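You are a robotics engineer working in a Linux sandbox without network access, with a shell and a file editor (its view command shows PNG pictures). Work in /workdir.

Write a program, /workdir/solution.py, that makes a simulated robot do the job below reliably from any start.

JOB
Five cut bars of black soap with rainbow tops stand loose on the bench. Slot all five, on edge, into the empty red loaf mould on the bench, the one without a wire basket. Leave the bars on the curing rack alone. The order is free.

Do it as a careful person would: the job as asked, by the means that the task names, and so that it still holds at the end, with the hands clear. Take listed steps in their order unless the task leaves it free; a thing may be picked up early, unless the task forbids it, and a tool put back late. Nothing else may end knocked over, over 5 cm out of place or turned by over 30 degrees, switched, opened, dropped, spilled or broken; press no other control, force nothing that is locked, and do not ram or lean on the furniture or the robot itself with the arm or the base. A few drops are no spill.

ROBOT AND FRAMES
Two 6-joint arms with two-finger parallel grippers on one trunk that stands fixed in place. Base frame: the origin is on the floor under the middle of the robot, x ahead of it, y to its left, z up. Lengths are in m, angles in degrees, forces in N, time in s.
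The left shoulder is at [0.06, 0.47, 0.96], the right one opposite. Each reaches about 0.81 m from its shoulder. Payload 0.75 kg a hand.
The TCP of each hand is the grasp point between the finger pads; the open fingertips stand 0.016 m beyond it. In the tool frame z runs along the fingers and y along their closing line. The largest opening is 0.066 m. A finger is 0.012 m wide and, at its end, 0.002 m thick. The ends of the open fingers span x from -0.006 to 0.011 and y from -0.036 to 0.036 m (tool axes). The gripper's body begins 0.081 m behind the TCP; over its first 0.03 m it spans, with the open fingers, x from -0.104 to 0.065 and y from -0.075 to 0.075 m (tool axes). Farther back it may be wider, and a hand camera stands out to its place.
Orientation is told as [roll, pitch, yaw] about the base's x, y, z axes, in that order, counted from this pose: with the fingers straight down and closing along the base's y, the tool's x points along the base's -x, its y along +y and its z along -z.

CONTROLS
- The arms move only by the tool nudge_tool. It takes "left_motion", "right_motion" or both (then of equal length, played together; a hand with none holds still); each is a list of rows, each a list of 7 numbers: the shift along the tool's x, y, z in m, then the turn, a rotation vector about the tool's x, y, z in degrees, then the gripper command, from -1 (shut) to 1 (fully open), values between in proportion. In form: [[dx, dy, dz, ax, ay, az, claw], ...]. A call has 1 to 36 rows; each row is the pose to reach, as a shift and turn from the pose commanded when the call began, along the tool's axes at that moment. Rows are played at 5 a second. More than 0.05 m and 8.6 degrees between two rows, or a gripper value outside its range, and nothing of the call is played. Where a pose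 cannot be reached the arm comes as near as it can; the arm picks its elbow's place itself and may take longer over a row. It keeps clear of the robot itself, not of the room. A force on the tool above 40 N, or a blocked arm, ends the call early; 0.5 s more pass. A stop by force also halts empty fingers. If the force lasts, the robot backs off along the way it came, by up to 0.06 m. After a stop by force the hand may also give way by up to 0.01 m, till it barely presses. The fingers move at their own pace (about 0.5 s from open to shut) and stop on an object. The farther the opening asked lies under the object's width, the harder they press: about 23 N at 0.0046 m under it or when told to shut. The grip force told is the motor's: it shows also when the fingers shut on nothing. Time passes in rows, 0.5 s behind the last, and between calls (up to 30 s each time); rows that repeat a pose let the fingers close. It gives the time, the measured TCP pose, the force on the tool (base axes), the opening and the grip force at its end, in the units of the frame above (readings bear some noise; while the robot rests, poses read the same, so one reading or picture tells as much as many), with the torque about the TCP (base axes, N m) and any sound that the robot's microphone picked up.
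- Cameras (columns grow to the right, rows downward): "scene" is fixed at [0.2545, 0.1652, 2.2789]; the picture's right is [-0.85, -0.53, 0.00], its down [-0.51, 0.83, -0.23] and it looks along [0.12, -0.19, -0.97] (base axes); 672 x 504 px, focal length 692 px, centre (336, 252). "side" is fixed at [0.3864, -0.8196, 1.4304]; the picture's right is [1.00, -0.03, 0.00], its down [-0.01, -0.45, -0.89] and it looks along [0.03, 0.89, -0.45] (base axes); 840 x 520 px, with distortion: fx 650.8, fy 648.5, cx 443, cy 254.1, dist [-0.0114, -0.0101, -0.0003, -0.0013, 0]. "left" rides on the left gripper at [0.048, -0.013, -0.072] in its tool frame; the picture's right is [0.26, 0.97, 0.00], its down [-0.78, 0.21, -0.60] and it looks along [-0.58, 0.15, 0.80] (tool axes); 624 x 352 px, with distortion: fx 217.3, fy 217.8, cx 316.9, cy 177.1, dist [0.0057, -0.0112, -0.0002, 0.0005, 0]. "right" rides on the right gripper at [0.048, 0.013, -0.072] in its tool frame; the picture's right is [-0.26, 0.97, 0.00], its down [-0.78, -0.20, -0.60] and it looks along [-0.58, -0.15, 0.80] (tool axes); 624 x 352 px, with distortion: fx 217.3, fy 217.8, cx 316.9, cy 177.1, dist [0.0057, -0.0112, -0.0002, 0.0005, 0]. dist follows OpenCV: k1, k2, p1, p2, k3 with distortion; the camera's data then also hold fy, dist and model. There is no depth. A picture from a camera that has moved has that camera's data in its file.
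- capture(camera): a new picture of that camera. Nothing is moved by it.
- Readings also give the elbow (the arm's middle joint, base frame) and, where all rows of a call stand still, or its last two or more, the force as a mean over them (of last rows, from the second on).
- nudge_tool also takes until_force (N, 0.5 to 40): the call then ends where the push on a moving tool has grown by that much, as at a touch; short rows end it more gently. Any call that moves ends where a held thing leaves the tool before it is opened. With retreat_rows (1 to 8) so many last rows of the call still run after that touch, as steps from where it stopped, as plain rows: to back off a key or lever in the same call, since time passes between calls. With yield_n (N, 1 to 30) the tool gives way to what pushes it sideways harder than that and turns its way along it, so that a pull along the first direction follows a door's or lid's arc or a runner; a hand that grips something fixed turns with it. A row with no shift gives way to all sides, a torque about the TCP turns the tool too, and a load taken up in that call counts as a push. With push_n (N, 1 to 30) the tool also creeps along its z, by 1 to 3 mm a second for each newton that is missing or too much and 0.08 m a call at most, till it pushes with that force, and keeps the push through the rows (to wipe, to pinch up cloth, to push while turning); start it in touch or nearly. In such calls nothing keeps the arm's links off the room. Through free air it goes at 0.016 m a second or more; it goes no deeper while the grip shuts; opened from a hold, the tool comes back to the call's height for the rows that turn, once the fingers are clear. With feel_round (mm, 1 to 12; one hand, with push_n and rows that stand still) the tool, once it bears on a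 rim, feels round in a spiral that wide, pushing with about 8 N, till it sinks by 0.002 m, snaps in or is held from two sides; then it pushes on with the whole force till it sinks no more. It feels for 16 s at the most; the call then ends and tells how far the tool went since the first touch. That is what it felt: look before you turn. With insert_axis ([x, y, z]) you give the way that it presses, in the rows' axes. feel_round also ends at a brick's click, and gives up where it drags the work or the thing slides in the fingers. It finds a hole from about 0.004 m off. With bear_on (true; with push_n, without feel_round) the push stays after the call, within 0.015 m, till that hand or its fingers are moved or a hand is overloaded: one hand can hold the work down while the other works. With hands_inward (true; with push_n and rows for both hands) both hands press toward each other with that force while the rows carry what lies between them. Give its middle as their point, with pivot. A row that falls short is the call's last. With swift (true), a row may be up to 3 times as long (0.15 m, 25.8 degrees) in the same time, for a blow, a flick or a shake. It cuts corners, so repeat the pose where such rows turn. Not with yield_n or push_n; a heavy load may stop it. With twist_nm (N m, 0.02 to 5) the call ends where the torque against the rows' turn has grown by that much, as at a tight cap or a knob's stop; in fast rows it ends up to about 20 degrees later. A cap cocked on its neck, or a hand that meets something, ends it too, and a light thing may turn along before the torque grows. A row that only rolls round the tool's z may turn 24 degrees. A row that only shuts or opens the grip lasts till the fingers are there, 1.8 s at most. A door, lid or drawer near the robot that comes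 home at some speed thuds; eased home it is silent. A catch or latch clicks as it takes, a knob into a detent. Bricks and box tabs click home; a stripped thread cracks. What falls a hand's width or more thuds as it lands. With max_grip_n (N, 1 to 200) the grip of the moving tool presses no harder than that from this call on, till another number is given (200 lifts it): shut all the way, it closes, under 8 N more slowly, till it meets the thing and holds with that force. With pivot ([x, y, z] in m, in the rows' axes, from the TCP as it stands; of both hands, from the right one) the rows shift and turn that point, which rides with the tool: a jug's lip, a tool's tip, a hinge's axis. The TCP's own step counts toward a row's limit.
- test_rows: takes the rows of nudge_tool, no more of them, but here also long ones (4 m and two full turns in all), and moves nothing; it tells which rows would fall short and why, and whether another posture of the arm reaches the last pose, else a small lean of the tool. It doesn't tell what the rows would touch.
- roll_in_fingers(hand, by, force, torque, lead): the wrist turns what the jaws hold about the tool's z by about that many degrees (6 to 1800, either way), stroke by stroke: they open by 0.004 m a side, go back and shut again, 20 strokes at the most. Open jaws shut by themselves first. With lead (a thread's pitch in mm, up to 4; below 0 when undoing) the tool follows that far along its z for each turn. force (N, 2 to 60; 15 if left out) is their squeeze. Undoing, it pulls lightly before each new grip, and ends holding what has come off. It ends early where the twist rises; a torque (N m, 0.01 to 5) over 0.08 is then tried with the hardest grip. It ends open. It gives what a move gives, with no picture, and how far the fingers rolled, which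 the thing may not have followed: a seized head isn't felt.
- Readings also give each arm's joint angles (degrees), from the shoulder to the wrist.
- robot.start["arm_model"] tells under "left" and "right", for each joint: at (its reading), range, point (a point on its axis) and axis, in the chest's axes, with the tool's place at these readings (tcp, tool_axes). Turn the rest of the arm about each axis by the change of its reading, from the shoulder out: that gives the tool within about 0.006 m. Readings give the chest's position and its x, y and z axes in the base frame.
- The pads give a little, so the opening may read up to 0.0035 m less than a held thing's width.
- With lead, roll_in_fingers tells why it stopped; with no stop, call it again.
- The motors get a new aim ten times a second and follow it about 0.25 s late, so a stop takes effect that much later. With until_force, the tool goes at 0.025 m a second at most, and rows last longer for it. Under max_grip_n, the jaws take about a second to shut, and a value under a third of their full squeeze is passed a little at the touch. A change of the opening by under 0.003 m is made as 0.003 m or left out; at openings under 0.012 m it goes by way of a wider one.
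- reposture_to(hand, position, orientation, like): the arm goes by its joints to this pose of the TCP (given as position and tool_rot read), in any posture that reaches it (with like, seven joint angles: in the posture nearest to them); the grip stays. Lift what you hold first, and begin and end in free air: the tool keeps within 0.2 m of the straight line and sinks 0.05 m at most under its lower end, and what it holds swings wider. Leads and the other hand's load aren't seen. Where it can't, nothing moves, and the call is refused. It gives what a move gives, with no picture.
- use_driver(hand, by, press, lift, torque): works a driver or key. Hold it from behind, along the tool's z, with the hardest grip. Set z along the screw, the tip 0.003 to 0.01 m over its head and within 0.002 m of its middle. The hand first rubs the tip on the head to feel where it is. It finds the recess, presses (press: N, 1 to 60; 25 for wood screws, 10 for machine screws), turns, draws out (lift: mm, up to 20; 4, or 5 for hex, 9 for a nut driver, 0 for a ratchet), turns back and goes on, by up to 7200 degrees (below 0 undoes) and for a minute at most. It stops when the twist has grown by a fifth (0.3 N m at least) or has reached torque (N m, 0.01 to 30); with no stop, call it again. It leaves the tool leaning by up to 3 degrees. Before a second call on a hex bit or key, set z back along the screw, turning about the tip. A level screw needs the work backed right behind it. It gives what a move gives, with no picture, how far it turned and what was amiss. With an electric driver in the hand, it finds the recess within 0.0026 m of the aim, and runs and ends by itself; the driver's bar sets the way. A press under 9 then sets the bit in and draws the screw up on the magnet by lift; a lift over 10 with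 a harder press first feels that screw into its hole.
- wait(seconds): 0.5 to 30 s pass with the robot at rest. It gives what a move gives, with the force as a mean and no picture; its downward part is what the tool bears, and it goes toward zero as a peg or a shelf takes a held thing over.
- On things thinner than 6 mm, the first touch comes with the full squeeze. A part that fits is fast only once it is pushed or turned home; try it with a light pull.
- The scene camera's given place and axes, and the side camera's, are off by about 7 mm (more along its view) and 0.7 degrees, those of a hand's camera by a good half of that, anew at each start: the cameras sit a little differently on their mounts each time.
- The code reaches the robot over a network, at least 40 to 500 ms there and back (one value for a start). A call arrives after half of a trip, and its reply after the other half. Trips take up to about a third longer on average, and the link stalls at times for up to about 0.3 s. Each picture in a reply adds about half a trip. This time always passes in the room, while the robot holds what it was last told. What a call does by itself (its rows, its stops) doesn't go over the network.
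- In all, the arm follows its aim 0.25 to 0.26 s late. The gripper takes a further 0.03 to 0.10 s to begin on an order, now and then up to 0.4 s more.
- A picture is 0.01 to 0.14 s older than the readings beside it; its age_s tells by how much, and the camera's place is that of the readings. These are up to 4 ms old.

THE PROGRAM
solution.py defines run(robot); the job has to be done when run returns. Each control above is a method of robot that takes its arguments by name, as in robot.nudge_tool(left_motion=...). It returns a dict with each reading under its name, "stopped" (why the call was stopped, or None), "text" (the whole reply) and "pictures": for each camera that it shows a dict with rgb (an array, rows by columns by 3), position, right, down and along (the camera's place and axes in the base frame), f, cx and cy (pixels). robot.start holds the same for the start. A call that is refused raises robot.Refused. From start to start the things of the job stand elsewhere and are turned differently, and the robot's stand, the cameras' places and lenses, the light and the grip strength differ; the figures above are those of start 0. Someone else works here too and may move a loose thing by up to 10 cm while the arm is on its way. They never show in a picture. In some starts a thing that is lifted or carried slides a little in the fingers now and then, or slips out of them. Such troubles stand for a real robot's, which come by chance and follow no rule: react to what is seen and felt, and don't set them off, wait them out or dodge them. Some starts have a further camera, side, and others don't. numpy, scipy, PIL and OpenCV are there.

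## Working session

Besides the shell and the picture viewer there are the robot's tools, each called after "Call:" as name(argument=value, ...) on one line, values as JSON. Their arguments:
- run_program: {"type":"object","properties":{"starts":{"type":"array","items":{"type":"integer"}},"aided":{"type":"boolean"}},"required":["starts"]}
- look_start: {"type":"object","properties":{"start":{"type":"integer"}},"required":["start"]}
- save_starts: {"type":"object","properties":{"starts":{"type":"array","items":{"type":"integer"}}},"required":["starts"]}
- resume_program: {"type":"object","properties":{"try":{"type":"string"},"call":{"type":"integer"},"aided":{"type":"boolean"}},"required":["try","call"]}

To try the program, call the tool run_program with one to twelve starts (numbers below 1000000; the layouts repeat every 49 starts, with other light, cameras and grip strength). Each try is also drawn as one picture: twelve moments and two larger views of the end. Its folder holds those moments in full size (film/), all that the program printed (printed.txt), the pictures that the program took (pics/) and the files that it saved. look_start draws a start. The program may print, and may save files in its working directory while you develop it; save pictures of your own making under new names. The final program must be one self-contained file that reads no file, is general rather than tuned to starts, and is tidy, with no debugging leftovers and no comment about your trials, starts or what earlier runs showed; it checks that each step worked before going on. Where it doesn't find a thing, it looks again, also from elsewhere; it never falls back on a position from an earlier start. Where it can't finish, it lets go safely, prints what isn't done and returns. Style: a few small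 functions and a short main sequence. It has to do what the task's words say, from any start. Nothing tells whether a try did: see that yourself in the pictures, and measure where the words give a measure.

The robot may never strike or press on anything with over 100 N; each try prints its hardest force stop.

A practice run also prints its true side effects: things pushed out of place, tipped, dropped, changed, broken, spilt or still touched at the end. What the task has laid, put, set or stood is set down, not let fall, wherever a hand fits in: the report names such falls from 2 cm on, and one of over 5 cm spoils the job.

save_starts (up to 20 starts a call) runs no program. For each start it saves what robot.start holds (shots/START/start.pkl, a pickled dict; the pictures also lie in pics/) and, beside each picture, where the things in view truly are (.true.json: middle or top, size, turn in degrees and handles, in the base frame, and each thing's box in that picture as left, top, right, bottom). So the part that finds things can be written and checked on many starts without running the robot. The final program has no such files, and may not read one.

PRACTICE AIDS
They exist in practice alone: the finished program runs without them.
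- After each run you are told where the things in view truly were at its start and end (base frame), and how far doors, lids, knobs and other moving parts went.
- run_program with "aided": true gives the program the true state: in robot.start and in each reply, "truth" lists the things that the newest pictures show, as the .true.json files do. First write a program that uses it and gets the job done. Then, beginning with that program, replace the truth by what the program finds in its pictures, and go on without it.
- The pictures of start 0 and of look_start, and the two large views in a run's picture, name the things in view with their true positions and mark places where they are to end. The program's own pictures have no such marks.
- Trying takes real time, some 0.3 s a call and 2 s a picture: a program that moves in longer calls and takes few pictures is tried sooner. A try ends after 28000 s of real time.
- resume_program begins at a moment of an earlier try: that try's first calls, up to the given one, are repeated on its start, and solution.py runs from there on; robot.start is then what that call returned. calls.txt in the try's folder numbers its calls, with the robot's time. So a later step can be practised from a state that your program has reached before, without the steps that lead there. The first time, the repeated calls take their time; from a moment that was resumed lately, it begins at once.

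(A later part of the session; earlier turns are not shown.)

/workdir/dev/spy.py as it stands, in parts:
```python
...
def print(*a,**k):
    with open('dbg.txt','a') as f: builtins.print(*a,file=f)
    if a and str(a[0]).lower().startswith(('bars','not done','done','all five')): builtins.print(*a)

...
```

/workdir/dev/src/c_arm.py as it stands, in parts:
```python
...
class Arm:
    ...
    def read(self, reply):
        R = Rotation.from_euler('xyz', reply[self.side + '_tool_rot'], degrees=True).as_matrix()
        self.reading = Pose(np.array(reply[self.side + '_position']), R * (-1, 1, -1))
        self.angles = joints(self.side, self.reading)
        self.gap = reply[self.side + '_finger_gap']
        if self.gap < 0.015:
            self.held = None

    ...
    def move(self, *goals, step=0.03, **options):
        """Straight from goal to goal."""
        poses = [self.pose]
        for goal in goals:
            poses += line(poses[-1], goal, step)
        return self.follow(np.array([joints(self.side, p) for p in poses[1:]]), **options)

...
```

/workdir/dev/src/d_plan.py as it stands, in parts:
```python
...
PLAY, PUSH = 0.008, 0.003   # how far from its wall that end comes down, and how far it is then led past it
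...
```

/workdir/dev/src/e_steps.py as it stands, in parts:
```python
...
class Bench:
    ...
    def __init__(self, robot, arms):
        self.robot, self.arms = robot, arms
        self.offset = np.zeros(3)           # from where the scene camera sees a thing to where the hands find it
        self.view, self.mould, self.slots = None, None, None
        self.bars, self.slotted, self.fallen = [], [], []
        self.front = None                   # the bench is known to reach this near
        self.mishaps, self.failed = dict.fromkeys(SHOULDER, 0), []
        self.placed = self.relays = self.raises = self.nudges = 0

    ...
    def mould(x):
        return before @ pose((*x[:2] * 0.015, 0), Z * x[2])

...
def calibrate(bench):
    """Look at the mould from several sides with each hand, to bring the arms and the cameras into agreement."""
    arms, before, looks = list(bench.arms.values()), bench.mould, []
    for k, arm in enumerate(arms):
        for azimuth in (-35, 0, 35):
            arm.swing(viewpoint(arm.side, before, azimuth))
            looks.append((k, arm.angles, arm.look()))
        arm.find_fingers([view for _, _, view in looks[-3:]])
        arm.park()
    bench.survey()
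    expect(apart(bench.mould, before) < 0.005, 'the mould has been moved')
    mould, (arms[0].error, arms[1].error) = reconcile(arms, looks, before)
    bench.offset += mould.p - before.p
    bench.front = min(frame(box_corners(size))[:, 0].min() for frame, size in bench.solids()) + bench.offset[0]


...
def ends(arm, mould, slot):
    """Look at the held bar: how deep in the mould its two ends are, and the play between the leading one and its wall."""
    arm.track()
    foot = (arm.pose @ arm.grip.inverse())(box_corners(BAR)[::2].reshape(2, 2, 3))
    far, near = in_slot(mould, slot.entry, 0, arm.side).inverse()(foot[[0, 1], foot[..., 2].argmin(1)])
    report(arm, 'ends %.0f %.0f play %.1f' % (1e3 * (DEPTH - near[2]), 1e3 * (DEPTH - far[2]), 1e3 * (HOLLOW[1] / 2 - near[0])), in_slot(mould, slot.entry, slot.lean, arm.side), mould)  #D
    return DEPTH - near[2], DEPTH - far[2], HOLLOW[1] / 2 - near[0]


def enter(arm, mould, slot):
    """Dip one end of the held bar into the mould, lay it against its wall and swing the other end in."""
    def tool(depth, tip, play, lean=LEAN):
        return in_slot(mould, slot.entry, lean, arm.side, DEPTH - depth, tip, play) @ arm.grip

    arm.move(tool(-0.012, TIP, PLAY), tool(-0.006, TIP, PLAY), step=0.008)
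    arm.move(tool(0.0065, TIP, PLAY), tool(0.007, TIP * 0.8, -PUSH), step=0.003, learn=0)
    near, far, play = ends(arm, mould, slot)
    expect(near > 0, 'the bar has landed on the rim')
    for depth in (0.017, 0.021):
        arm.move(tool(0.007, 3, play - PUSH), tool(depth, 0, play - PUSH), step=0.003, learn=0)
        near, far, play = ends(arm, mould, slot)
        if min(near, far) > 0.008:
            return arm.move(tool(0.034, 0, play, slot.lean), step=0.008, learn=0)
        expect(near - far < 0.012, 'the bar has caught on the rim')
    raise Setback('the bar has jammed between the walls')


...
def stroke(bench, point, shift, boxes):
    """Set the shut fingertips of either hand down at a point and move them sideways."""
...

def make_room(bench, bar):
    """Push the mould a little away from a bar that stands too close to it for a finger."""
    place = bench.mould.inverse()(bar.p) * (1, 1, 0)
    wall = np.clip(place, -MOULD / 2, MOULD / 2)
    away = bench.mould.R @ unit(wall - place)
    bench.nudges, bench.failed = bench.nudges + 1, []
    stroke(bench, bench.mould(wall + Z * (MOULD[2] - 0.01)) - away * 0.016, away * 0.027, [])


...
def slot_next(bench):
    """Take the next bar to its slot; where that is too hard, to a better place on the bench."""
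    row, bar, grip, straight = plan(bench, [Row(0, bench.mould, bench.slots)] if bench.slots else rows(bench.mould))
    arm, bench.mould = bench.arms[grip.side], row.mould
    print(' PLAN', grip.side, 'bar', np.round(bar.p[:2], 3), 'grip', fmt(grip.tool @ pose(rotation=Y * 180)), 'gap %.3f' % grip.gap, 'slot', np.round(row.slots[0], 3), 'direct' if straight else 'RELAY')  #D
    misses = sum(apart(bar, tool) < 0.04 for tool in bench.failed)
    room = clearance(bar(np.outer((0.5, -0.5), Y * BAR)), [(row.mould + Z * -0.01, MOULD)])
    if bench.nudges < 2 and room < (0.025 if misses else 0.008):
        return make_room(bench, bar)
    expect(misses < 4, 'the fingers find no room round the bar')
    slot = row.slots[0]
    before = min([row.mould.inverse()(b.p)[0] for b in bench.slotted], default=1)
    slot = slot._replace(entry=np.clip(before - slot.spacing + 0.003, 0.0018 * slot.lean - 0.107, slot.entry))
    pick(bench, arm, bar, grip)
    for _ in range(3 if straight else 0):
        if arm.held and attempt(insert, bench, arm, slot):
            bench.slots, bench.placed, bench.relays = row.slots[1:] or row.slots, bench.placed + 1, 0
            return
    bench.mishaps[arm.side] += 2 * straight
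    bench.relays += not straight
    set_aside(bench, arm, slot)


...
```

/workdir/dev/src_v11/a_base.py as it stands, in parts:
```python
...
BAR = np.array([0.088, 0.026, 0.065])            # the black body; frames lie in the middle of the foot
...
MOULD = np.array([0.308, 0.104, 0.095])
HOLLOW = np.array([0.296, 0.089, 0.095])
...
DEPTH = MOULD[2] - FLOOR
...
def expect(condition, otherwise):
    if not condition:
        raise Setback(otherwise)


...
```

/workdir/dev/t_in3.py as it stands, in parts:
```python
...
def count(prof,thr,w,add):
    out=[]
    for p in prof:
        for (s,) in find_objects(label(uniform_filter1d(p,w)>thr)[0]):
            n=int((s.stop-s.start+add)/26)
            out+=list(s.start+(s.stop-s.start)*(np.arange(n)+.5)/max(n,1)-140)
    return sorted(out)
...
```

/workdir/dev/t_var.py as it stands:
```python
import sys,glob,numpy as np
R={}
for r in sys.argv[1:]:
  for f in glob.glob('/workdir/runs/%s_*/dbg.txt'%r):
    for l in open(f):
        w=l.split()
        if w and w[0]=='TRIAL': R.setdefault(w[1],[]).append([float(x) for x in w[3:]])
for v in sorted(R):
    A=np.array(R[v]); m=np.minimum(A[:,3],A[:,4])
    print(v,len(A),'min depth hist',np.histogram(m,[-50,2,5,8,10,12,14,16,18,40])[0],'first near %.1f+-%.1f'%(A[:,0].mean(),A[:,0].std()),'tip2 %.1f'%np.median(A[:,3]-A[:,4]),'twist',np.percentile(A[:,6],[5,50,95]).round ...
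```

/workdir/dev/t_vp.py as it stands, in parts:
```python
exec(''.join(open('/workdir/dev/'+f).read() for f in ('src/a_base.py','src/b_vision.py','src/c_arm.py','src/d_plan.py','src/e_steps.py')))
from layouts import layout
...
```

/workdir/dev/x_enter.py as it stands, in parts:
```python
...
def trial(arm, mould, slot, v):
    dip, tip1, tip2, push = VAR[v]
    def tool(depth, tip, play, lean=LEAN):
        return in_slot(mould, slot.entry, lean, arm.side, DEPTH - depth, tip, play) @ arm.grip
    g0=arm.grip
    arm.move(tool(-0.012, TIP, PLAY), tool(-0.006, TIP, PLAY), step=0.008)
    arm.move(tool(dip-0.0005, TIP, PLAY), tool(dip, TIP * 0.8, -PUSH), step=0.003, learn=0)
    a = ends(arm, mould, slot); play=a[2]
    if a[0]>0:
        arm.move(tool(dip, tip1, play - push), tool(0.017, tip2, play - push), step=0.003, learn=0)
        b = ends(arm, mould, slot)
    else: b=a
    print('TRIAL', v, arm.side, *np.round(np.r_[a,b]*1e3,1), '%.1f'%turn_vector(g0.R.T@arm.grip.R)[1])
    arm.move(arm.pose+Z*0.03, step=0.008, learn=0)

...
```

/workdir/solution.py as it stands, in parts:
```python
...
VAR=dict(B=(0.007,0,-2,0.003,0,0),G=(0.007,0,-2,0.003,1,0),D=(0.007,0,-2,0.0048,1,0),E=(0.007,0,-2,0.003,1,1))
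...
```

Call:
run_program(starts=[1021,1045,114,123,151,171,180,184,1025,1041], aided=true)

```text
start 1021: the program ran to its end; ended at 1733 s after 799 calls; force stops 1, the hardest at 40 N; side effects: none; picture: runs/054_start1021/film.png
truly, at the start (base frame, m): bar of rainbow soap middle [0.423, 0.043, 0.936], turned -158.0 degrees; spare mould top [0.435, -0.05, 0.906], turned 0.0 degrees; bar of rainbow soap middle [0.379, -0.144, 0.936], turned 20.0 degrees; bar of rainbow soap middle [0.408, 0.165, 0.936], turned 50.0 degrees; bar of rainbow soap middle [0.428, -0.319, 0.936], turned 106.0 degrees; bar of rainbow soap middle [0.549, -0.221, 0.936], turned -34.0 degrees; empty loaf mould middle [0.435, -0.05, 0.947], turned 0.0 degrees; pink spatula spoon middle [0.612, 0.208, 0.904], turned -47.0 degrees
truly, at the end (base frame, m): bar of rainbow soap middle [0.46, -0.073, 0.942], turned 88.0 degrees; spare mould top [0.432, -0.072, 0.906], turned -2.0 degrees; bar of rainbow soap middle [0.337, -0.069, 0.942], turned -91.0 degrees; bar of rainbow soap middle [0.386, -0.071, 0.942], turned 88.0 degrees; bar of rainbow soap middle [0.494, -0.074, 0.942], turned 88.0 degrees; bar of rainbow soap middle [0.423, -0.072, 0.942], turned 88.0 degrees; batch card middle [0.355, 0.945, 0.9], turned 0.0 degrees; soap trimming middle [0.423, -0.874, 0.906], turned -18.0 degrees; lid middle [0.35, -1.055, 1.106], turned -110.0 degrees; soap trimming middle [0.453, -0.831, 0.904], turned -65.0 degrees; washing-up liquid middle [0.35, -1.055, 1.006], turned -110.0 degrees; soap trimming middle [0.451, -0.917, 0.904], turned 29.0 degrees; soap trimming middle [0.418, -0.963, 0.905], turned 76.0 degrees; rubber stamp middle [0.49, 0.945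, 0.939], turned -90.0 degrees
truly, parts that move: top left drawer unit drawer slides from 0 (shut) to 475 (open) mm: 0 at the start, 0 to 0 on the way, 0 at the end; kitchen scale tare button slides from 0 (shut) to 2 (open) mm: -0 at the start, -0 to -0 on the way, -0 at the end; dial turns from 0 (shut) to 355 (open) degrees: 0 at the start, 0 to 0 on the way, 0 at the end; top right drawer unit drawer slides from 0 (shut) to 475 (open) mm: 0 at the start, 0 to 0 on the way, 0 at the end; microwave door turns from 0 (shut) to 100 (open) degrees: 0 at the start, 0 to 0 on the way, 0 at the end
All five bars are on edge in the mould.

start 1045: the program ran to its end; ended at 1195 s after 595 calls; force stops 0; side effects: none; picture: runs/054_start1045/film.png
truly, at the start (base frame, m): bar of rainbow soap middle [0.291, 0.206, 0.936], turned 155.0 degrees; spare mould top [0.341, 0.054, 0.906], turned -179.0 degrees; bar of rainbow soap middle [0.3, -0.205, 0.936], turned 87.0 degrees; bar of rainbow soap middle [0.4, 0.195, 0.936], turned 161.0 degrees; bar of rainbow soap middle [0.386, -0.184, 0.936], turned 162.0 degrees; bar of rainbow soap middle [0.446, -0.076, 0.936], turned -133.0 degrees; empty loaf mould middle [0.341, 0.054, 0.947], turned -179.0 degrees; pink spatula spoon middle [0.562, 0.358, 0.904], turned -47.0 degrees
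truly, at the end (base frame, m): bar of rainbow soap middle [0.437, 0.086, 0.942], turned 103.0 degrees; spare mould top [0.347, 0.067, 0.906], turned -167.0 degrees; bar of rainbow soap middle [0.298, 0.055, 0.942], turned -77.0 degrees; bar of rainbow soap middle [0.397, 0.077, 0.942], turned 103.0 degrees; bar of rainbow soap middle [0.344, 0.066, 0.942], turned -77.0 degrees; bar of rainbow soap middle [0.25, 0.045, 0.942], turned -77.0 degrees; lid middle [0.3, -0.905, 1.106], turned -110.0 degrees; washing-up liquid middle [0.3, -0.905, 1.006], turned -110.0 degrees; soap trimming middle [0.373, -0.724, 0.906], turned -18.0 degrees; soap trimming middle [0.368, -0.813, 0.905], turned 76.0 degrees; soap trimming middle [0.401, -0.767, 0.904], turned 29.0 degrees; soap trimming middle [0.403, -0.681, 0.904], turned -65.0 degrees
truly, parts that move: top left drawer unit drawer slides from 0 (shut) to 475 (open) mm: 0 at the start, 0 to 0 on the way, 0 at the end; microwave door turns from 0 (shut) to 100 (open) degrees: 0 at the start, 0 to 0 on the way, 0 at the end; kitchen scale tare button slides from 0 (shut) to 2 (open) mm: -0 at the start, -0 to -0 on the way, -0 at the end; dial turns from 0 (shut) to 355 (open) degrees: 0 at the start, 0 to 0 on the way, 0 at the end
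All five bars are on edge in the mould.

start 114: the program ran to its end; ended at 1366 s after 570 calls; force stops 0; side effects: none; picture: runs/054_start114/film.png
truly, at the start (base frame, m): bar of rainbow soap middle [0.291, 0.206, 0.936], turned 155.0 degrees; spare mould top [0.341, 0.054, 0.906], turned -179.0 degrees; bar of rainbow soap middle [0.3, -0.205, 0.936], turned 87.0 degrees; bar of rainbow soap middle [0.4, 0.195, 0.936], turned 161.0 degrees; bar of rainbow soap middle [0.386, -0.184, 0.936], turned 162.0 degrees; bar of rainbow soap middle [0.446, -0.076, 0.936], turned -133.0 degrees; empty loaf mould middle [0.341, 0.054, 0.947], turned -179.0 degrees; pink spatula spoon middle [0.562, 0.358, 0.904], turned -47.0 degrees
truly, at the end (base frame, m): bar of rainbow soap middle [0.428, 0.081, 0.942], turned 104.0 degrees; spare mould top [0.346, 0.061, 0.906], turned -166.0 degrees; bar of rainbow soap middle [0.295, 0.048, 0.942], turned -76.0 degrees; bar of rainbow soap middle [0.39, 0.072, 0.942], turned 104.0 degrees; bar of rainbow soap middle [0.342, 0.06, 0.942], turned -76.0 degrees; bar of rainbow soap middle [0.252, 0.039, 0.942], turned -76.0 degrees; batch card middle [0.305, 1.095, 0.9], turned 0.0 degrees
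truly, parts that move: top left drawer unit drawer slides from 0 (shut) to 475 (open) mm: 0 at the start, 0 to 0 on the way, 0 at the end; microwave door turns from 0 (shut) to 100 (open) degrees: 0 at the start, 0 to 0 on the way, 0 at the end; top right drawer unit drawer slides from 0 (shut) to 475 (open) mm: 0 at the start, 0 to 0 on the way, 0 at the end; kitchen scale tare button slides from 0 (shut) to 2 (open) mm: -0 at the start, -0 to -0 on the way, -0 at the end; dial turns from 0 (shut) to 355 (open) degrees: 0 at the start, 0 to 0 on the way, 0 at the end
All five bars are on edge in the mould.

start 123: the program ran to its end; ended at 1543 s after 674 calls; force stops 5, the hardest at 46 N; side effects: none; picture: runs/054_start123/film.png
truly, at the start (base frame, m): bar of rainbow soap middle [0.368, 0.162, 0.936], turned 34.0 degrees; spare mould top [0.464, -0.034, 0.906], turned -176.0 degrees; bar of rainbow soap middle [0.378, -0.349, 0.936], turned 179.0 degrees; bar of rainbow soap middle [0.5, 0.088, 0.936], turned -175.0 degrees; bar of rainbow soap middle [0.504, -0.3, 0.936], turned -8.0 degrees; bar of rainbow soap middle [0.582, -0.198, 0.936], turned -116.0 degrees; empty loaf mould middle [0.464, -0.034, 0.947], turned -176.0 degrees; key of the stick blender middle [0.595, 0.66, 1.208], slid to -0.0 (shut 0.0, open 0.003); stick blender middle [0.62, 0.66, 1.07], turned -90.0 degrees; kitchen scale tare button middle [0.624, 0.32, 0.919], slid to -0.0 (shut 0.0, open 0.002); mixing pitcher middle [0.704, 0.555, 0.978], turned -10.0 degrees; kitchen scale middle [0.71, 0.375, 0.909], turned -90.0 degrees; pink spatula spoon middle [0.612, 0.208, 0.904], turned -47.0 degrees; top left drawer unit drawer middle [0.521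, 0.68, 0.765], slid to 0.0 (shut 0.0, open 0.475); dial middle [0.65, 0.78, 0.948], turned to 0.0 degrees (shut 0.0, open 355.0); kitchen timer middle [0.65, 0.78, 0.917], turned -80.0 degrees
truly, at the end (base frame, m): bar of rainbow soap middle [0.344, -0.009, 0.942], turned -95.0 degrees; bar of rainbow soap middle [0.484, -0.021, 0.942], turned -95.0 degrees; bar of rainbow soap middle [0.392, -0.013, 0.942], turned 85.0 degrees; bar of rainbow soap middle [0.458, -0.019, 0.942], turned 85.0 degrees; bar of rainbow soap middle [0.432, -0.016, 0.942], turned -95.0 degrees; batch card middle [0.355, 0.945, 0.9], turned 0.0 degrees; rubber stamp middle [0.49, 0.945, 0.939], turned -90.0 degrees
truly, parts that move: key of the stick blender slides from 0 (shut) to 3 (open) mm: -0 at the start, -0 to -0 on the way, -0 at the end; kitchen scale tare button slides from 0 (shut) to 2 (open) mm: -0 at the start, -0 to -0 on the way, -0 at the end; top left drawer unit drawer slides from 0 (shut) to 475 (open) mm: 0 at the start, 0 to 0 on the way, 0 at the end; dial turns from 0 (shut) to 355 (open) degrees: 0 at the start, 0 to 0 on the way, 0 at the end; top right drawer unit drawer slides from 0 (shut) to 475 (open) mm: 0 at the start, 0 to 0 on the way, 0 at the end; microwave door turns from 0 (shut) to 100 (open) degrees: 0 at the start, 0 to 0 on the way, 0 at the end; trigger of the thermometer slides from 0 (shut) to 5 (open) mm: -0 at the start, -0 to -0 on the way, -0 at the end; emulsifying disc turns from 0 (shut) to 360 (open) degrees: 0 at the start, 0 to 0 on the way, 0 at the end
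All five bars are on edge in the mould.

start 151: the program ran to its end; ended at 1431 s after 585 calls; force stops 0; side effects: none; picture: runs/054_start151/film.png
truly, at the start (base frame, m): bar of rainbow soap middle [0.247, 0.268, 0.936], turned 127.0 degrees; spare mould top [0.414, 0.039, 0.906], turned 0.0 degrees; bar of rainbow soap middle [0.364, -0.122, 0.936], turned -107.0 degrees; bar of rainbow soap middle [0.386, 0.184, 0.936], turned 130.0 degrees; bar of rainbow soap middle [0.281, -0.291, 0.936], turned 98.0 degrees; bar of rainbow soap middle [0.518, -0.129, 0.936], turned 53.0 degrees; empty loaf mould middle [0.414, 0.039, 0.947], turned 0.0 degrees; pink spatula spoon middle [0.562, 0.258, 0.904], turned -47.0 degrees; kitchen scale tare button middle [0.574, 0.37, 0.919], slid to -0.0 (shut 0.0, open 0.002)
truly, at the end (base frame, m): bar of rainbow soap middle [0.458, 0.04, 0.942], turned -88.0 degrees; spare mould top [0.413, 0.038, 0.906], turned 2.0 degrees; bar of rainbow soap middle [0.409, 0.038, 0.942], turned 92.0 degrees; bar of rainbow soap middle [0.49, 0.041, 0.942], turned 93.0 degrees; bar of rainbow soap middle [0.317, 0.034, 0.942], turned -88.0 degrees; bar of rainbow soap middle [0.366, 0.037, 0.942], turned 92.0 degrees; batch card middle [0.305, 0.995, 0.9], turned 0.0 degrees; rubber stamp middle [0.44, 0.995, 0.939], turned -90.0 degrees
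truly, parts that move: kitchen scale tare button slides from 0 (shut) to 2 (open) mm: -0 at the start, -0 to -0 on the way, -0 at the end; top left drawer unit drawer slides from 0 (shut) to 475 (open) mm: 0 at the start, 0 to 0 on the way, 0 at the end; microwave door turns from 0 (shut) to 100 (open) degrees: 0 at the start, 0 to 0 on the way, 0 at the end; key of the stick blender slides from 0 (shut) to 3 (open) mm: -0 at the start, -0 to -0 on the way, -0 at the end; dial turns from 0 (shut) to 355 (open) degrees: 0 at the start, 0 to 0 on the way, 0 at the end
All five bars are on edge in the mould.

start 171: the program ran to its end; ended at 1094 s after 563 calls; force stops 0; side effects: none; picture: runs/054_start171/film.png
truly, at the start (base frame, m): bar of rainbow soap middle [0.319, 0.28, 0.936], turned 143.0 degrees; spare mould top [0.357, 0.01, 0.906], turned -6.0 degrees; bar of rainbow soap middle [0.254, -0.149, 0.936], turned -17.0 degrees; bar of rainbow soap middle [0.326, 0.133, 0.936], turned 39.0 degrees; bar of rainbow soap middle [0.317, -0.269, 0.936], turned -105.0 degrees; bar of rainbow soap middle [0.562, -0.201, 0.936], turned 106.0 degrees; empty loaf mould middle [0.357, 0.01, 0.947], turned -6.0 degrees; pink spatula spoon middle [0.562, 0.258, 0.904], turned -47.0 degrees; cup of green batter middle [0.67, -0.325, 0.95], turned -80.0 degrees
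truly, at the end (base frame, m): bar of rainbow soap middle [0.268, 0.014, 0.942], turned -107.0 degrees; spare mould top [0.359, -0.014, 0.906], turned -17.0 degrees; bar of rainbow soap middle [0.359, -0.014, 0.942], turned -107.0 degrees; bar of rainbow soap middle [0.314, 0.0, 0.942], turned 73.0 degrees; bar of rainbow soap middle [0.402, -0.027, 0.942], turned -107.0 degrees; bar of rainbow soap middle [0.449, -0.042, 0.942], turned 73.0 degrees; soap trimming middle [0.373, -0.824, 0.906], turned -18.0 degrees; soap trimming middle [0.402, -0.781, 0.904], turned -65.0 degrees; batch card middle [0.305, 0.995, 0.9], turned 0.0 degrees; stick blender middle [0.57, 0.71, 1.07], turned -90.0 degrees; rubber stamp middle [0.44, 0.995, 0.939], turned -90.0 degrees
truly, parts that move: dial turns from 0 (shut) to 355 (open) degrees: 0 at the start, 0 to 0 on the way, 0 at the end; top left drawer unit drawer slides from 0 (shut) to 475 (open) mm: 0 at the start, 0 to 0 on the way, 0 at the end; top right drawer unit drawer slides from 0 (shut) to 475 (open) mm: 0 at the start, 0 to 0 on the way, 0 at the end; kitchen scale tare button slides from 0 (shut) to 2 (open) mm: -0 at the start, -0 to -0 on the way, -0 at the end; key of the stick blender slides from 0 (shut) to 3 (open) mm: -0 at the start, -0 to -0 on the way, -0 at the end; microwave door turns from 0 (shut) to 100 (open) degrees: 0 at the start, 0 to 0 on the way, 0 at the end
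All five bars are on edge in the mould.

start 180: the program ran to its end; ended at 1228 s after 537 calls; force stops 0; side effects: none; picture: runs/054_start180/film.png
truly, at the start (base frame, m): bar of rainbow soap middle [0.344, 0.277, 0.936], turned -51.0 degrees; spare mould top [0.386, -0.044, 0.906], turned -179.0 degrees; bar of rainbow soap middle [0.258, -0.18, 0.936], turned -142.0 degrees; bar of rainbow soap middle [0.461, 0.112, 0.936], turned 115.0 degrees; bar of rainbow soap middle [0.354, -0.279, 0.936], turned -111.0 degrees; bar of rainbow soap middle [0.469, -0.186, 0.936], turned 147.0 degrees; empty loaf mould middle [0.386, -0.044, 0.947], turned -179.0 degrees; pink spatula spoon middle [0.562, 0.258, 0.904], turned -47.0 degrees
truly, at the end (base frame, m): bar of rainbow soap middle [0.342, -0.042, 0.942], turned 90.0 degrees; bar of rainbow soap middle [0.462, -0.043, 0.942], turned -90.0 degrees; bar of rainbow soap middle [0.292, -0.041, 0.942], turned 90.0 degrees; bar of rainbow soap middle [0.424, -0.043, 0.942], turned -90.0 degrees; bar of rainbow soap middle [0.379, -0.042, 0.942], turned -90.0 degrees; soap trimming middle [0.373, -0.824, 0.906], turned -18.0 degrees; washing-up liquid middle [0.3, -1.005, 1.006], turned -110.0 degrees; soap trimming middle [0.403, -0.781, 0.904], turned -65.0 degrees; soap trimming middle [0.368, -0.913, 0.905], turned 76.0 degrees; soap trimming middle [0.401, -0.867, 0.904], turned 29.0 degrees; batch card middle [0.305, 0.995, 0.9], turned 0.0 degrees; key of the stick blender middle [0.545, 0.71, 1.208], slid to -0.0 (shut 0.0, open 0.003); stick blender middle [0.57, 0.71, 1.07], turned -90.0 degrees; rubber stamp middle [0.44, 0.995, 0.939], turned -90.0 degrees; sponge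 middle [0.555, -0.74, 0.916]
truly, parts that move: key of the stick blender slides from 0 (shut) to 3 (open) mm: -0 at the start, -0 to -0 on the way, -0 at the end; dial turns from 0 (shut) to 355 (open) degrees: 0 at the start, 0 to 0 on the way, 0 at the end; kitchen scale tare button slides from 0 (shut) to 2 (open) mm: -0 at the start, -0 to -0 on the way, -0 at the end; microwave door turns from 0 (shut) to 100 (open) degrees: 0 at the start, 0 to 0 on the way, 0 at the end; top right drawer unit drawer slides from 0 (shut) to 475 (open) mm: 0 at the start, 0 to 0 on the way, 0 at the end
All five bars are on edge in the mould.

start 184: the program ran to its end; ended at 1603 s after 662 calls; force stops 4, the hardest at 40 N; side effects: none; picture: runs/054_start184/film.png
truly, at the start (base frame, m): bar of rainbow soap middle [0.411, 0.236, 0.936], turned -143.0 degrees; spare mould top [0.35, 0.052, 0.906], turned -177.0 degrees; bar of rainbow soap middle [0.356, -0.176, 0.936], turned 46.0 degrees; bar of rainbow soap middle [0.353, 0.338, 0.936], turned -31.0 degrees; bar of rainbow soap middle [0.349, -0.093, 0.936], turned -178.0 degrees; bar of rainbow soap middle [0.523, -0.056, 0.936], turned -161.0 degrees; empty loaf mould middle [0.35, 0.052, 0.947], turned -177.0 degrees; pink spatula spoon middle [0.562, 0.358, 0.904], turned -47.0 degrees; wire basket middle [0.714, 0.102, 0.957], turned -79.0 degrees; rainbow soap loaf middle [0.715, 0.1, 0.952]; loaf mould middle [0.715, 0.1, 0.953], turned -79.0 degrees
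truly, at the end (base frame, m): bar of rainbow soap middle [0.432, 0.109, 0.942], turned 104.0 degrees; spare mould top [0.342, 0.085, 0.906], turned -166.0 degrees; bar of rainbow soap middle [0.25, 0.061, 0.942], turned -75.0 degrees; bar of rainbow soap middle [0.389, 0.097, 0.942], turned 104.0 degrees; bar of rainbow soap middle [0.342, 0.085, 0.942], turned -76.0 degrees; bar of rainbow soap middle [0.3, 0.074, 0.942], turned 104.0 degrees; lid middle [0.3, -0.905, 1.106], turned -110.0 degrees; washing-up liquid middle [0.3, -0.905, 1.006], turned -110.0 degrees; soap trimming middle [0.373, -0.724, 0.906], turned -18.0 degrees; soap trimming middle [0.368, -0.813, 0.905], turned 76.0 degrees; soap trimming middle [0.401, -0.767, 0.904], turned 29.0 degrees; soap trimming middle [0.403, -0.681, 0.904], turned -65.0 degrees
truly, parts that move: kitchen scale tare button slides from 0 (shut) to 2 (open) mm: -0 at the start, -0 to -0 on the way, -0 at the end; microwave door turns from 0 (shut) to 100 (open) degrees: 0 at the start, 0 to 0 on the way, 0 at the end; top left drawer unit drawer slides from 0 (shut) to 475 (open) mm: 0 at the start, 0 to 0 on the way, 0 at the end; dial turns from 0 (shut) to 355 (open) degrees: 0 at the start, 0 to 0 on the way, 0 at the end; microwave power dial turns from 0 (shut) to 180 (open) degrees: 180 at the start, 180 to 180 on the way, 180 at the end
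All five bars are on edge in the mould.

start 1025: the program ran to its end; ended at 1211 s after 532 calls; force stops 0; side effects: none; picture: runs/054_start1025/film.png
truly, at the start (base frame, m): bar of rainbow soap middle [0.263, 0.252, 0.936], turned -158.0 degrees; spare mould top [0.417, -0.024, 0.906], turned -7.0 degrees; bar of rainbow soap middle [0.306, -0.173, 0.936], turned -105.0 degrees; bar of rainbow soap middle [0.428, 0.188, 0.936], turned 124.0 degrees; bar of rainbow soap middle [0.41, -0.127, 0.936], turned -175.0 degrees; bar of rainbow soap middle [0.492, -0.209, 0.936], turned -38.0 degrees; empty loaf mould middle [0.417, -0.024, 0.947], turned -7.0 degrees; pink spatula spoon middle [0.562, 0.208, 0.904], turned -47.0 degrees; kitchen scale tare button middle [0.574, 0.32, 0.919], slid to -0.0 (shut 0.0, open 0.002)
truly, at the end (base frame, m): bar of rainbow soap middle [0.359, -0.021, 0.942], turned 85.0 degrees; spare mould top [0.405, -0.026, 0.906], turned -5.0 degrees; bar of rainbow soap middle [0.31, -0.017, 0.942], turned -95.0 degrees; bar of rainbow soap middle [0.445, -0.029, 0.942], turned 85.0 degrees; bar of rainbow soap middle [0.393, -0.024, 0.942], turned -95.0 degrees; bar of rainbow soap middle [0.419, -0.027, 0.942], turned 85.0 degrees; batch card middle [0.305, 0.945, 0.9], turned 0.0 degrees; rubber stamp middle [0.44, 0.945, 0.939], turned -90.0 degrees; key of the stick blender middle [0.545, 0.66, 1.208], slid to -0.0 (shut 0.0, open 0.003); stick blender middle [0.57, 0.66, 1.07], turned -90.0 degrees
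truly, parts that move: kitchen scale tare button slides from 0 (shut) to 2 (open) mm: -0 at the start, -0 to -0 on the way, -0 at the end; key of the stick blender slides from 0 (shut) to 3 (open) mm: -0 at the start, -0 to -0 on the way, -0 at the end; dial turns from 0 (shut) to 355 (open) degrees: 0 at the start, 0 to 0 on the way, 0 at the end; microwave door turns from 0 (shut) to 100 (open) degrees: 0 at the start, 0 to 0 on the way, 0 at the end; trigger of the thermometer slides from 0 (shut) to 5 (open) mm: -0 at the start, -0 to -0 on the way, -0 at the end; hot plate stir dial turns from 0 (shut) to 180 (open) degrees: 0 at the start, 0 to 0 on the way, 0 at the end
All five bars are on edge in the mould.

start 1041: the program ran to its end; ended at 1581 s after 722 calls; force stops 0; side effects: none; picture: runs/054_start1041/film.png
truly, at the start (base frame, m): bar of rainbow soap middle [0.313, 0.348, 0.936], turned -4.0 degrees; spare mould top [0.4, 0.061, 0.906], turned -4.0 degrees; bar of rainbow soap middle [0.337, -0.084, 0.936], turned 167.0 degrees; bar of rainbow soap middle [0.271, 0.264, 0.936], turned -52.0 degrees; bar of rainbow soap middle [0.349, -0.266, 0.936], turned 64.0 degrees; bar of rainbow soap middle [0.464, -0.06, 0.936], turned 55.0 degrees; empty loaf mould middle [0.4, 0.061, 0.947], turned -4.0 degrees; pink spatula spoon middle [0.562, 0.308, 0.904], turned -47.0 degrees
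truly, at the end (base frame, m): bar of rainbow soap middle [0.495, 0.106, 0.942], turned 98.0 degrees; bar of rainbow soap middle [0.407, 0.094, 0.942], turned 98.0 degrees; bar of rainbow soap middle [0.452, 0.1, 0.942], turned 98.0 degrees; bar of rainbow soap middle [0.359, 0.087, 0.942], turned 98.0 degrees; bar of rainbow soap middle [0.31, 0.08, 0.942], turned 98.0 degrees; washing-up liquid middle [0.3, -0.955, 1.006], turned -110.0 degrees; soap trimming middle [0.373, -0.774, 0.906], turned -18.0 degrees; soap trimming middle [0.368, -0.863, 0.905], turned 76.0 degrees; soap trimming middle [0.401, -0.817, 0.904], turned 29.0 degrees; batch card middle [0.305, 1.045, 0.9], turned 0.0 degrees; key of the stick blender middle [0.545, 0.76, 1.208], slid to -0.0 (shut 0.0, open 0.003); stick blender middle [0.57, 0.76, 1.07], turned -90.0 degrees; rubber stamp middle [0.44, 1.045, 0.939], turned -90.0 degrees; sponge middle [0.555, -0.69, 0.916]
truly, parts that move: key of the stick blender slides from 0 (shut) to 3 (open) mm: -0 at the start, -0 to -0 on the way, -0 at the end; dial turns from 0 (shut) to 355 (open) degrees: 0 at the start, 0 to 0 on the way, 0 at the end; kitchen scale tare button slides from 0 (shut) to 2 (open) mm: -0 at the start, -0 to -0 on the way, -0 at the end; microwave door turns from 0 (shut) to 100 (open) degrees: 0 at the start, 0 to 0 on the way, 0 at the end; top left drawer unit drawer slides from 0 (shut) to 475 (open) mm: 0 at the start, 0 to 0 on the way, 0 at the end; hot plate stir dial turns from 0 (shut) to 180 (open) degrees: 0 at the start, 0 to 0 on the way, 0 at the end; trigger of the thermometer slides from 0 (shut) to 5 (open) mm: -0 at the start, -0 to -0 on the way, -0 at the end
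All five bars are on edge in the mould.
```

```bash
cd /workdir; python3 dev/t_var.py 054; grep -c RELAID runs/054_*/dbg.txt; python3 - <<'E'
import glob,numpy as np
for f in sorted(glob.glob('/workdir/runs/054_*/dbg.txt')):
    L=open(f).read().split('\n'); n=0
    for i,l in enumerate(L):
        w=l.split()
        if w and w[0]=='PLAN': n+=1;k=0
        if w and w[0]=='TRIAL':
            k+=1;a=[float(x) for x in w[3:]]
            if min(a[3:5])<10: print(f.split('/')[3][9:],n,k,*w[1:])
E
```

```text
B 79 min depth hist [10  2 11  1  0  0  5 20 30] first near 7.6+-1.7 tip2 -0.5 twist [-21.2  -2.7  -0.8] caught 9
D 77 min depth hist [ 8  0  3  1  3  9 23 21  9] first near 7.4+-1.5 tip2 -0.2 twist [-6.3 -2.   8.3] caught 2
E 78 min depth hist [ 4  1  1  0  0  2 21 30 19] first near 6.8+-1.4 tip2 -1.3 twist [-6.1 -2.1  8. ] caught 0
G 81 min depth hist [ 3  0  0  0  1  0 19 30 28] first near 7.7+-1.7 tip2 -0.5 twist [-5.9 -2.4 -0.7] caught 1
runs/054_start1021/dbg.txt:3
runs/054_start1025/dbg.txt:1
runs/054_start1041/dbg.txt:1
runs/054_start1045/dbg.txt:2
runs/054_start114/dbg.txt:2
runs/054_start123/dbg.txt:4
runs/054_start151/dbg.txt:3
runs/054_start171/dbg.txt:1
runs/054_start180/dbg.txt:3
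runs/054_start184/dbg.txt:3
1021 1 4 B right 5.9 -9.4 1.6 27.7 0.4 17.5 -20.7
1021 3 8 B right 5.9 -9.3 0.7 10.2 0.4 3.1 -8.1
1021 8 6 E right 7.5 -6.7 0.4 -1.9 25.5 -13.4 16.4
1021 9 2 D left 6.4 -10.3 1.7 1.2 18.1 -13.3 8.3
1021 9 7 D left 9.6 -9.1 2.9 -1.6 21.4 -15.7 10.5
1025 2 1 B left 9.5 -7.9 3.0 11.3 6.9 2.8 -6.0
1025 2 2 D left 6.9 -7.8 0.2 -1.8 20.2 -11.7 13.1
1025 3 5 B left 10.8 -3.6 1.7 23.4 -4.0 15.7 -20.0
1041 7 6 D right 9.2 -5.7 0.5 11.7 7.8 -2.1 -4.2
1045 3 6 D right 8.1 -9.5 1.1 -0.6 17.7 -12.4 7.9
1045 4 5 B right 8.5 -7.0 1.6 9.5 6.9 1.5 -3.5
1045 6 4 B right 7.5 -7.8 0.8 11.7 6.9 1.7 -4.9
1045 6 5 B right 9.8 -5.0 0.4 24.5 -2.9 15.4 -21.7
114 2 4 B left 7.2 -7.6 0.2 14.5 9.2 2.4 -4.8
114 3 2 D right 6.5 -10.3 0.8 1.2 19.2 -12.5 8.5
114 3 4 B right 5.6 -10.0 0.8 7.1 6.8 0.5 -1.7
114 4 1 B right 7.4 -9.5 1.4 9.1 5.2 2.6 -5.4
114 4 3 E right 7.4 -8.2 1.3 -2.2 23.5 -11.9 14.3
114 4 8 B right 7.5 -6.8 2.1 11.1 7.0 1.4 -4.4
114 6 2 B right 10.4 -4.5 1.5 25.1 -7.2 21.2 -25.0
123 1 7 E right 9.6 -3.5 0.5 7.2 25.3 -10.2 6.5
123 3 3 D right 8.1 -6.8 1.1 13.6 7.4 2.0 -5.7
151 1 1 E left 9.5 -5.2 0.5 2.9 25.4 -14.8 9.2
151 3 4 B right 7.3 -9.2 1.3 23.1 4.5 8.8 -15.7
151 5 2 G right 6.0 -11.8 1.1 -2.9 20.0 -12.8 11.6
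151 5 8 D right 9.2 -7.4 2.0 27.5 -0.4 11.7 -22.6
151 7 2 D right 5.4 -11.0 0.3 13.1 8.4 -0.4 -5.5
151 7 3 B right 9.4 -8.0 1.1 20.8 -4.8 12.4 -21.2
171 2 1 B right 7.8 -7.3 1.7 9.3 7.6 3.2 -2.4
171 2 8 B right 5.3 -10.5 1.0 -3.0 18.0 -11.2 11.5
171 3 1 B right 8.1 -8.2 0.6 10.0 6.7 2.9 -4.1
171 3 8 B right 6.9 -7.7 -0.4 10.6 7.4 2.5 -3.9
180 1 1 G right 5.2 -14.3 3.0 -0.2 21.4 -9.9 9.3
180 1 4 E right 7.7 -8.4 2.9 1.1 25.8 -8.8 9.4
180 1 6 B right 8.4 -11.4 3.0 17.7 7.8 4.5 -11.8
180 2 4 B right 6.2 -10.9 2.7 24.0 -8.2 23.7 -26.2
180 4 5 D left 8.7 -6.8 0.7 21.5 0.3 3.9 -16.4
180 6 3 B left 11.5 -7.6 2.9 27.5 -2.6 18.4 -26.7
180 8 2 G left 12.3 -6.6 2.9 24.2 -8.2 17.9 -27.5
184 2 6 B left 10.8 -5.0 1.8 16.7 3.9 8.3 -11.2
184 4 3 B right 1.5 -15.6 0.8 -4.2 20.7 -13.3 12.7
184 5 3 D right 6.4 -9.1 1.0 12.1 7.8 -0.5 -4.6
184 7 2 E right 5.1 -9.3 0.6 -1.2 19.5 -10.4 7.8
184 7 5 D right 9.0 -7.0 1.9 -1.9 21.8 -12.8 12.9
184 7 6 B right 8.9 -11.0 3.1 9.8 6.8 2.2 -7.0
```

```bash
cd /workdir/dev; cp -r src src_v12; python3 - <<'E'
def sub(f,a,b):
    s=open('src/'+f).read(); assert s.count(a)==1,(f,a,s.count(a)); open('src/'+f,'w').write(s.replace(a,b))
f='e_steps.py'
sub(f,'''and the play between the leading one and its wall."""''','''and the play between the leading one and its rim."""''')
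sub(f,'''    return DEPTH - near[2], DEPTH - far[2], HOLLOW[1] / 2 - near[0]
''','''    overhang = (DEPTH - near[2]) * max(far[2] - near[2], 0) / BAR[0]
    return DEPTH - near[2], DEPTH - far[2], HOLLOW[1] / 2 - near[0] - overhang
''')
sub(f,'''        arm.move(tool(0.007, 3, play - PUSH), tool(depth, 0, play - PUSH), step=0.003, learn=0)''',
'''        arm.move(tool(0.008, 0.5, play - PUSH), tool(depth, -2, play - PUSH), step=0.003, learn=0)''')
sub(f,"expect(near - far < 0.012,","expect(abs(near - far) < 0.012,")
sub(f,'''def make_room(bench, bar):
    """Push the mould a little away from a bar that stands too close to it for a finger."""''',
'''def make_room(bench, bar, lack):
    """Push the mould away from a bar that stands too close to it for a finger, but not far from its own place."""''')
sub(f,'''    bench.nudges, bench.failed = bench.nudges + 1, []
    stroke(bench, bench.mould(wall + Z * (MOULD[2] - 0.01)) - away * 0.016, away * 0.027, [])''',
'''    way = np.clip(0.035 - away @ (bench.mould.p - bench.home), 0.005, lack)
    bench.nudges, bench.failed = bench.nudges + 1, []
    stroke(bench, bench.mould(wall + Z * (MOULD[2] - 0.01)) - away * 0.016, away * (0.02 + way), [])''')
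sub(f,'''    if bench.nudges < 2 and room < (0.025 if misses else 0.008):
        return make_room(bench, bar)''','''    if bench.nudges < 3 and room < (0.025 if misses else 0.008):
        return make_room(bench, bar, 0.032 - room)''')
sub(f,'''        self.front = None                   # the bench is known to reach this near
''','''        self.front = None                   # the bench is known to reach this near
        self.home = None                    # where the mould stood at first
''')
sub(f,'''    bench.offset += mould.p - before.p
''','''    bench.home = mould.p
    bench.offset += mould.p - before.p
''')
s=open('x_enter.py').read()
s=s.replace("dip, tip1, tip2, push = VAR[v]","dip, d1, tip1, tip2, push = VAR[v]").replace("tool(dip, tip1, play - push)","tool(d1, tip1, play - push)")
open('x_enter3.py','w').write(s)
E
./exp.sh x_enter3.py "VAR=dict(G=(0.007,0.007,0,-2,0.003),H=(0.007,0.0085,0.5,-2,0.003),J=(0.007,0.0075,2,-2,0.003))"; diff -r src src_v12
```

```text
diff -r src/e_steps.py src_v12/e_steps.py
18d17
<         self.home = None                    # where the mould stood at first
122d120
<     bench.home = mould.p
223c221
<     """Look at the held bar: how deep in the mould its two ends are, and the play between the leading one and its rim."""
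---
>     """Look at the held bar: how deep in the mould its two ends are, and the play between the leading one and its wall."""
228,229c226
<     overhang = (DEPTH - near[2]) * max(far[2] - near[2], 0) / BAR[0]
<     return DEPTH - near[2], DEPTH - far[2], HOLLOW[1] / 2 - near[0] - overhang
---
>     return DEPTH - near[2], DEPTH - far[2], HOLLOW[1] / 2 - near[0]
242c239
<         arm.move(tool(0.008, 0.5, play - PUSH), tool(depth, -2, play - PUSH), step=0.003, learn=0)
---
>         arm.move(tool(0.007, 3, play - PUSH), tool(depth, 0, play - PUSH), step=0.003, learn=0)
246c243
<         expect(abs(near - far) < 0.012, 'the bar has caught on the rim')
---
>         expect(near - far < 0.012, 'the bar has caught on the rim')
311,312c308,309
< def make_room(bench, bar, lack):
<     """Push the mould away from a bar that stands too close to it for a finger, but not far from its own place."""
---
> def make_room(bench, bar):
>     """Push the mould a little away from a bar that stands too close to it for a finger."""
316d312
<     way = np.clip(0.035 - away @ (bench.mould.p - bench.home), 0.005, lack)
318c314
<     stroke(bench, bench.mould(wall + Z * (MOULD[2] - 0.01)) - away * 0.016, away * (0.02 + way), [])
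---
>     stroke(bench, bench.mould(wall + Z * (MOULD[2] - 0.01)) - away * 0.016, away * 0.027, [])
384,385c380,381
<     if bench.nudges < 3 and room < (0.025 if misses else 0.008):
<         return make_room(bench, bar, 0.032 - room)
---
>     if bench.nudges < 2 and room < (0.025 if misses else 0.008):
>         return make_room(bench, bar)
```

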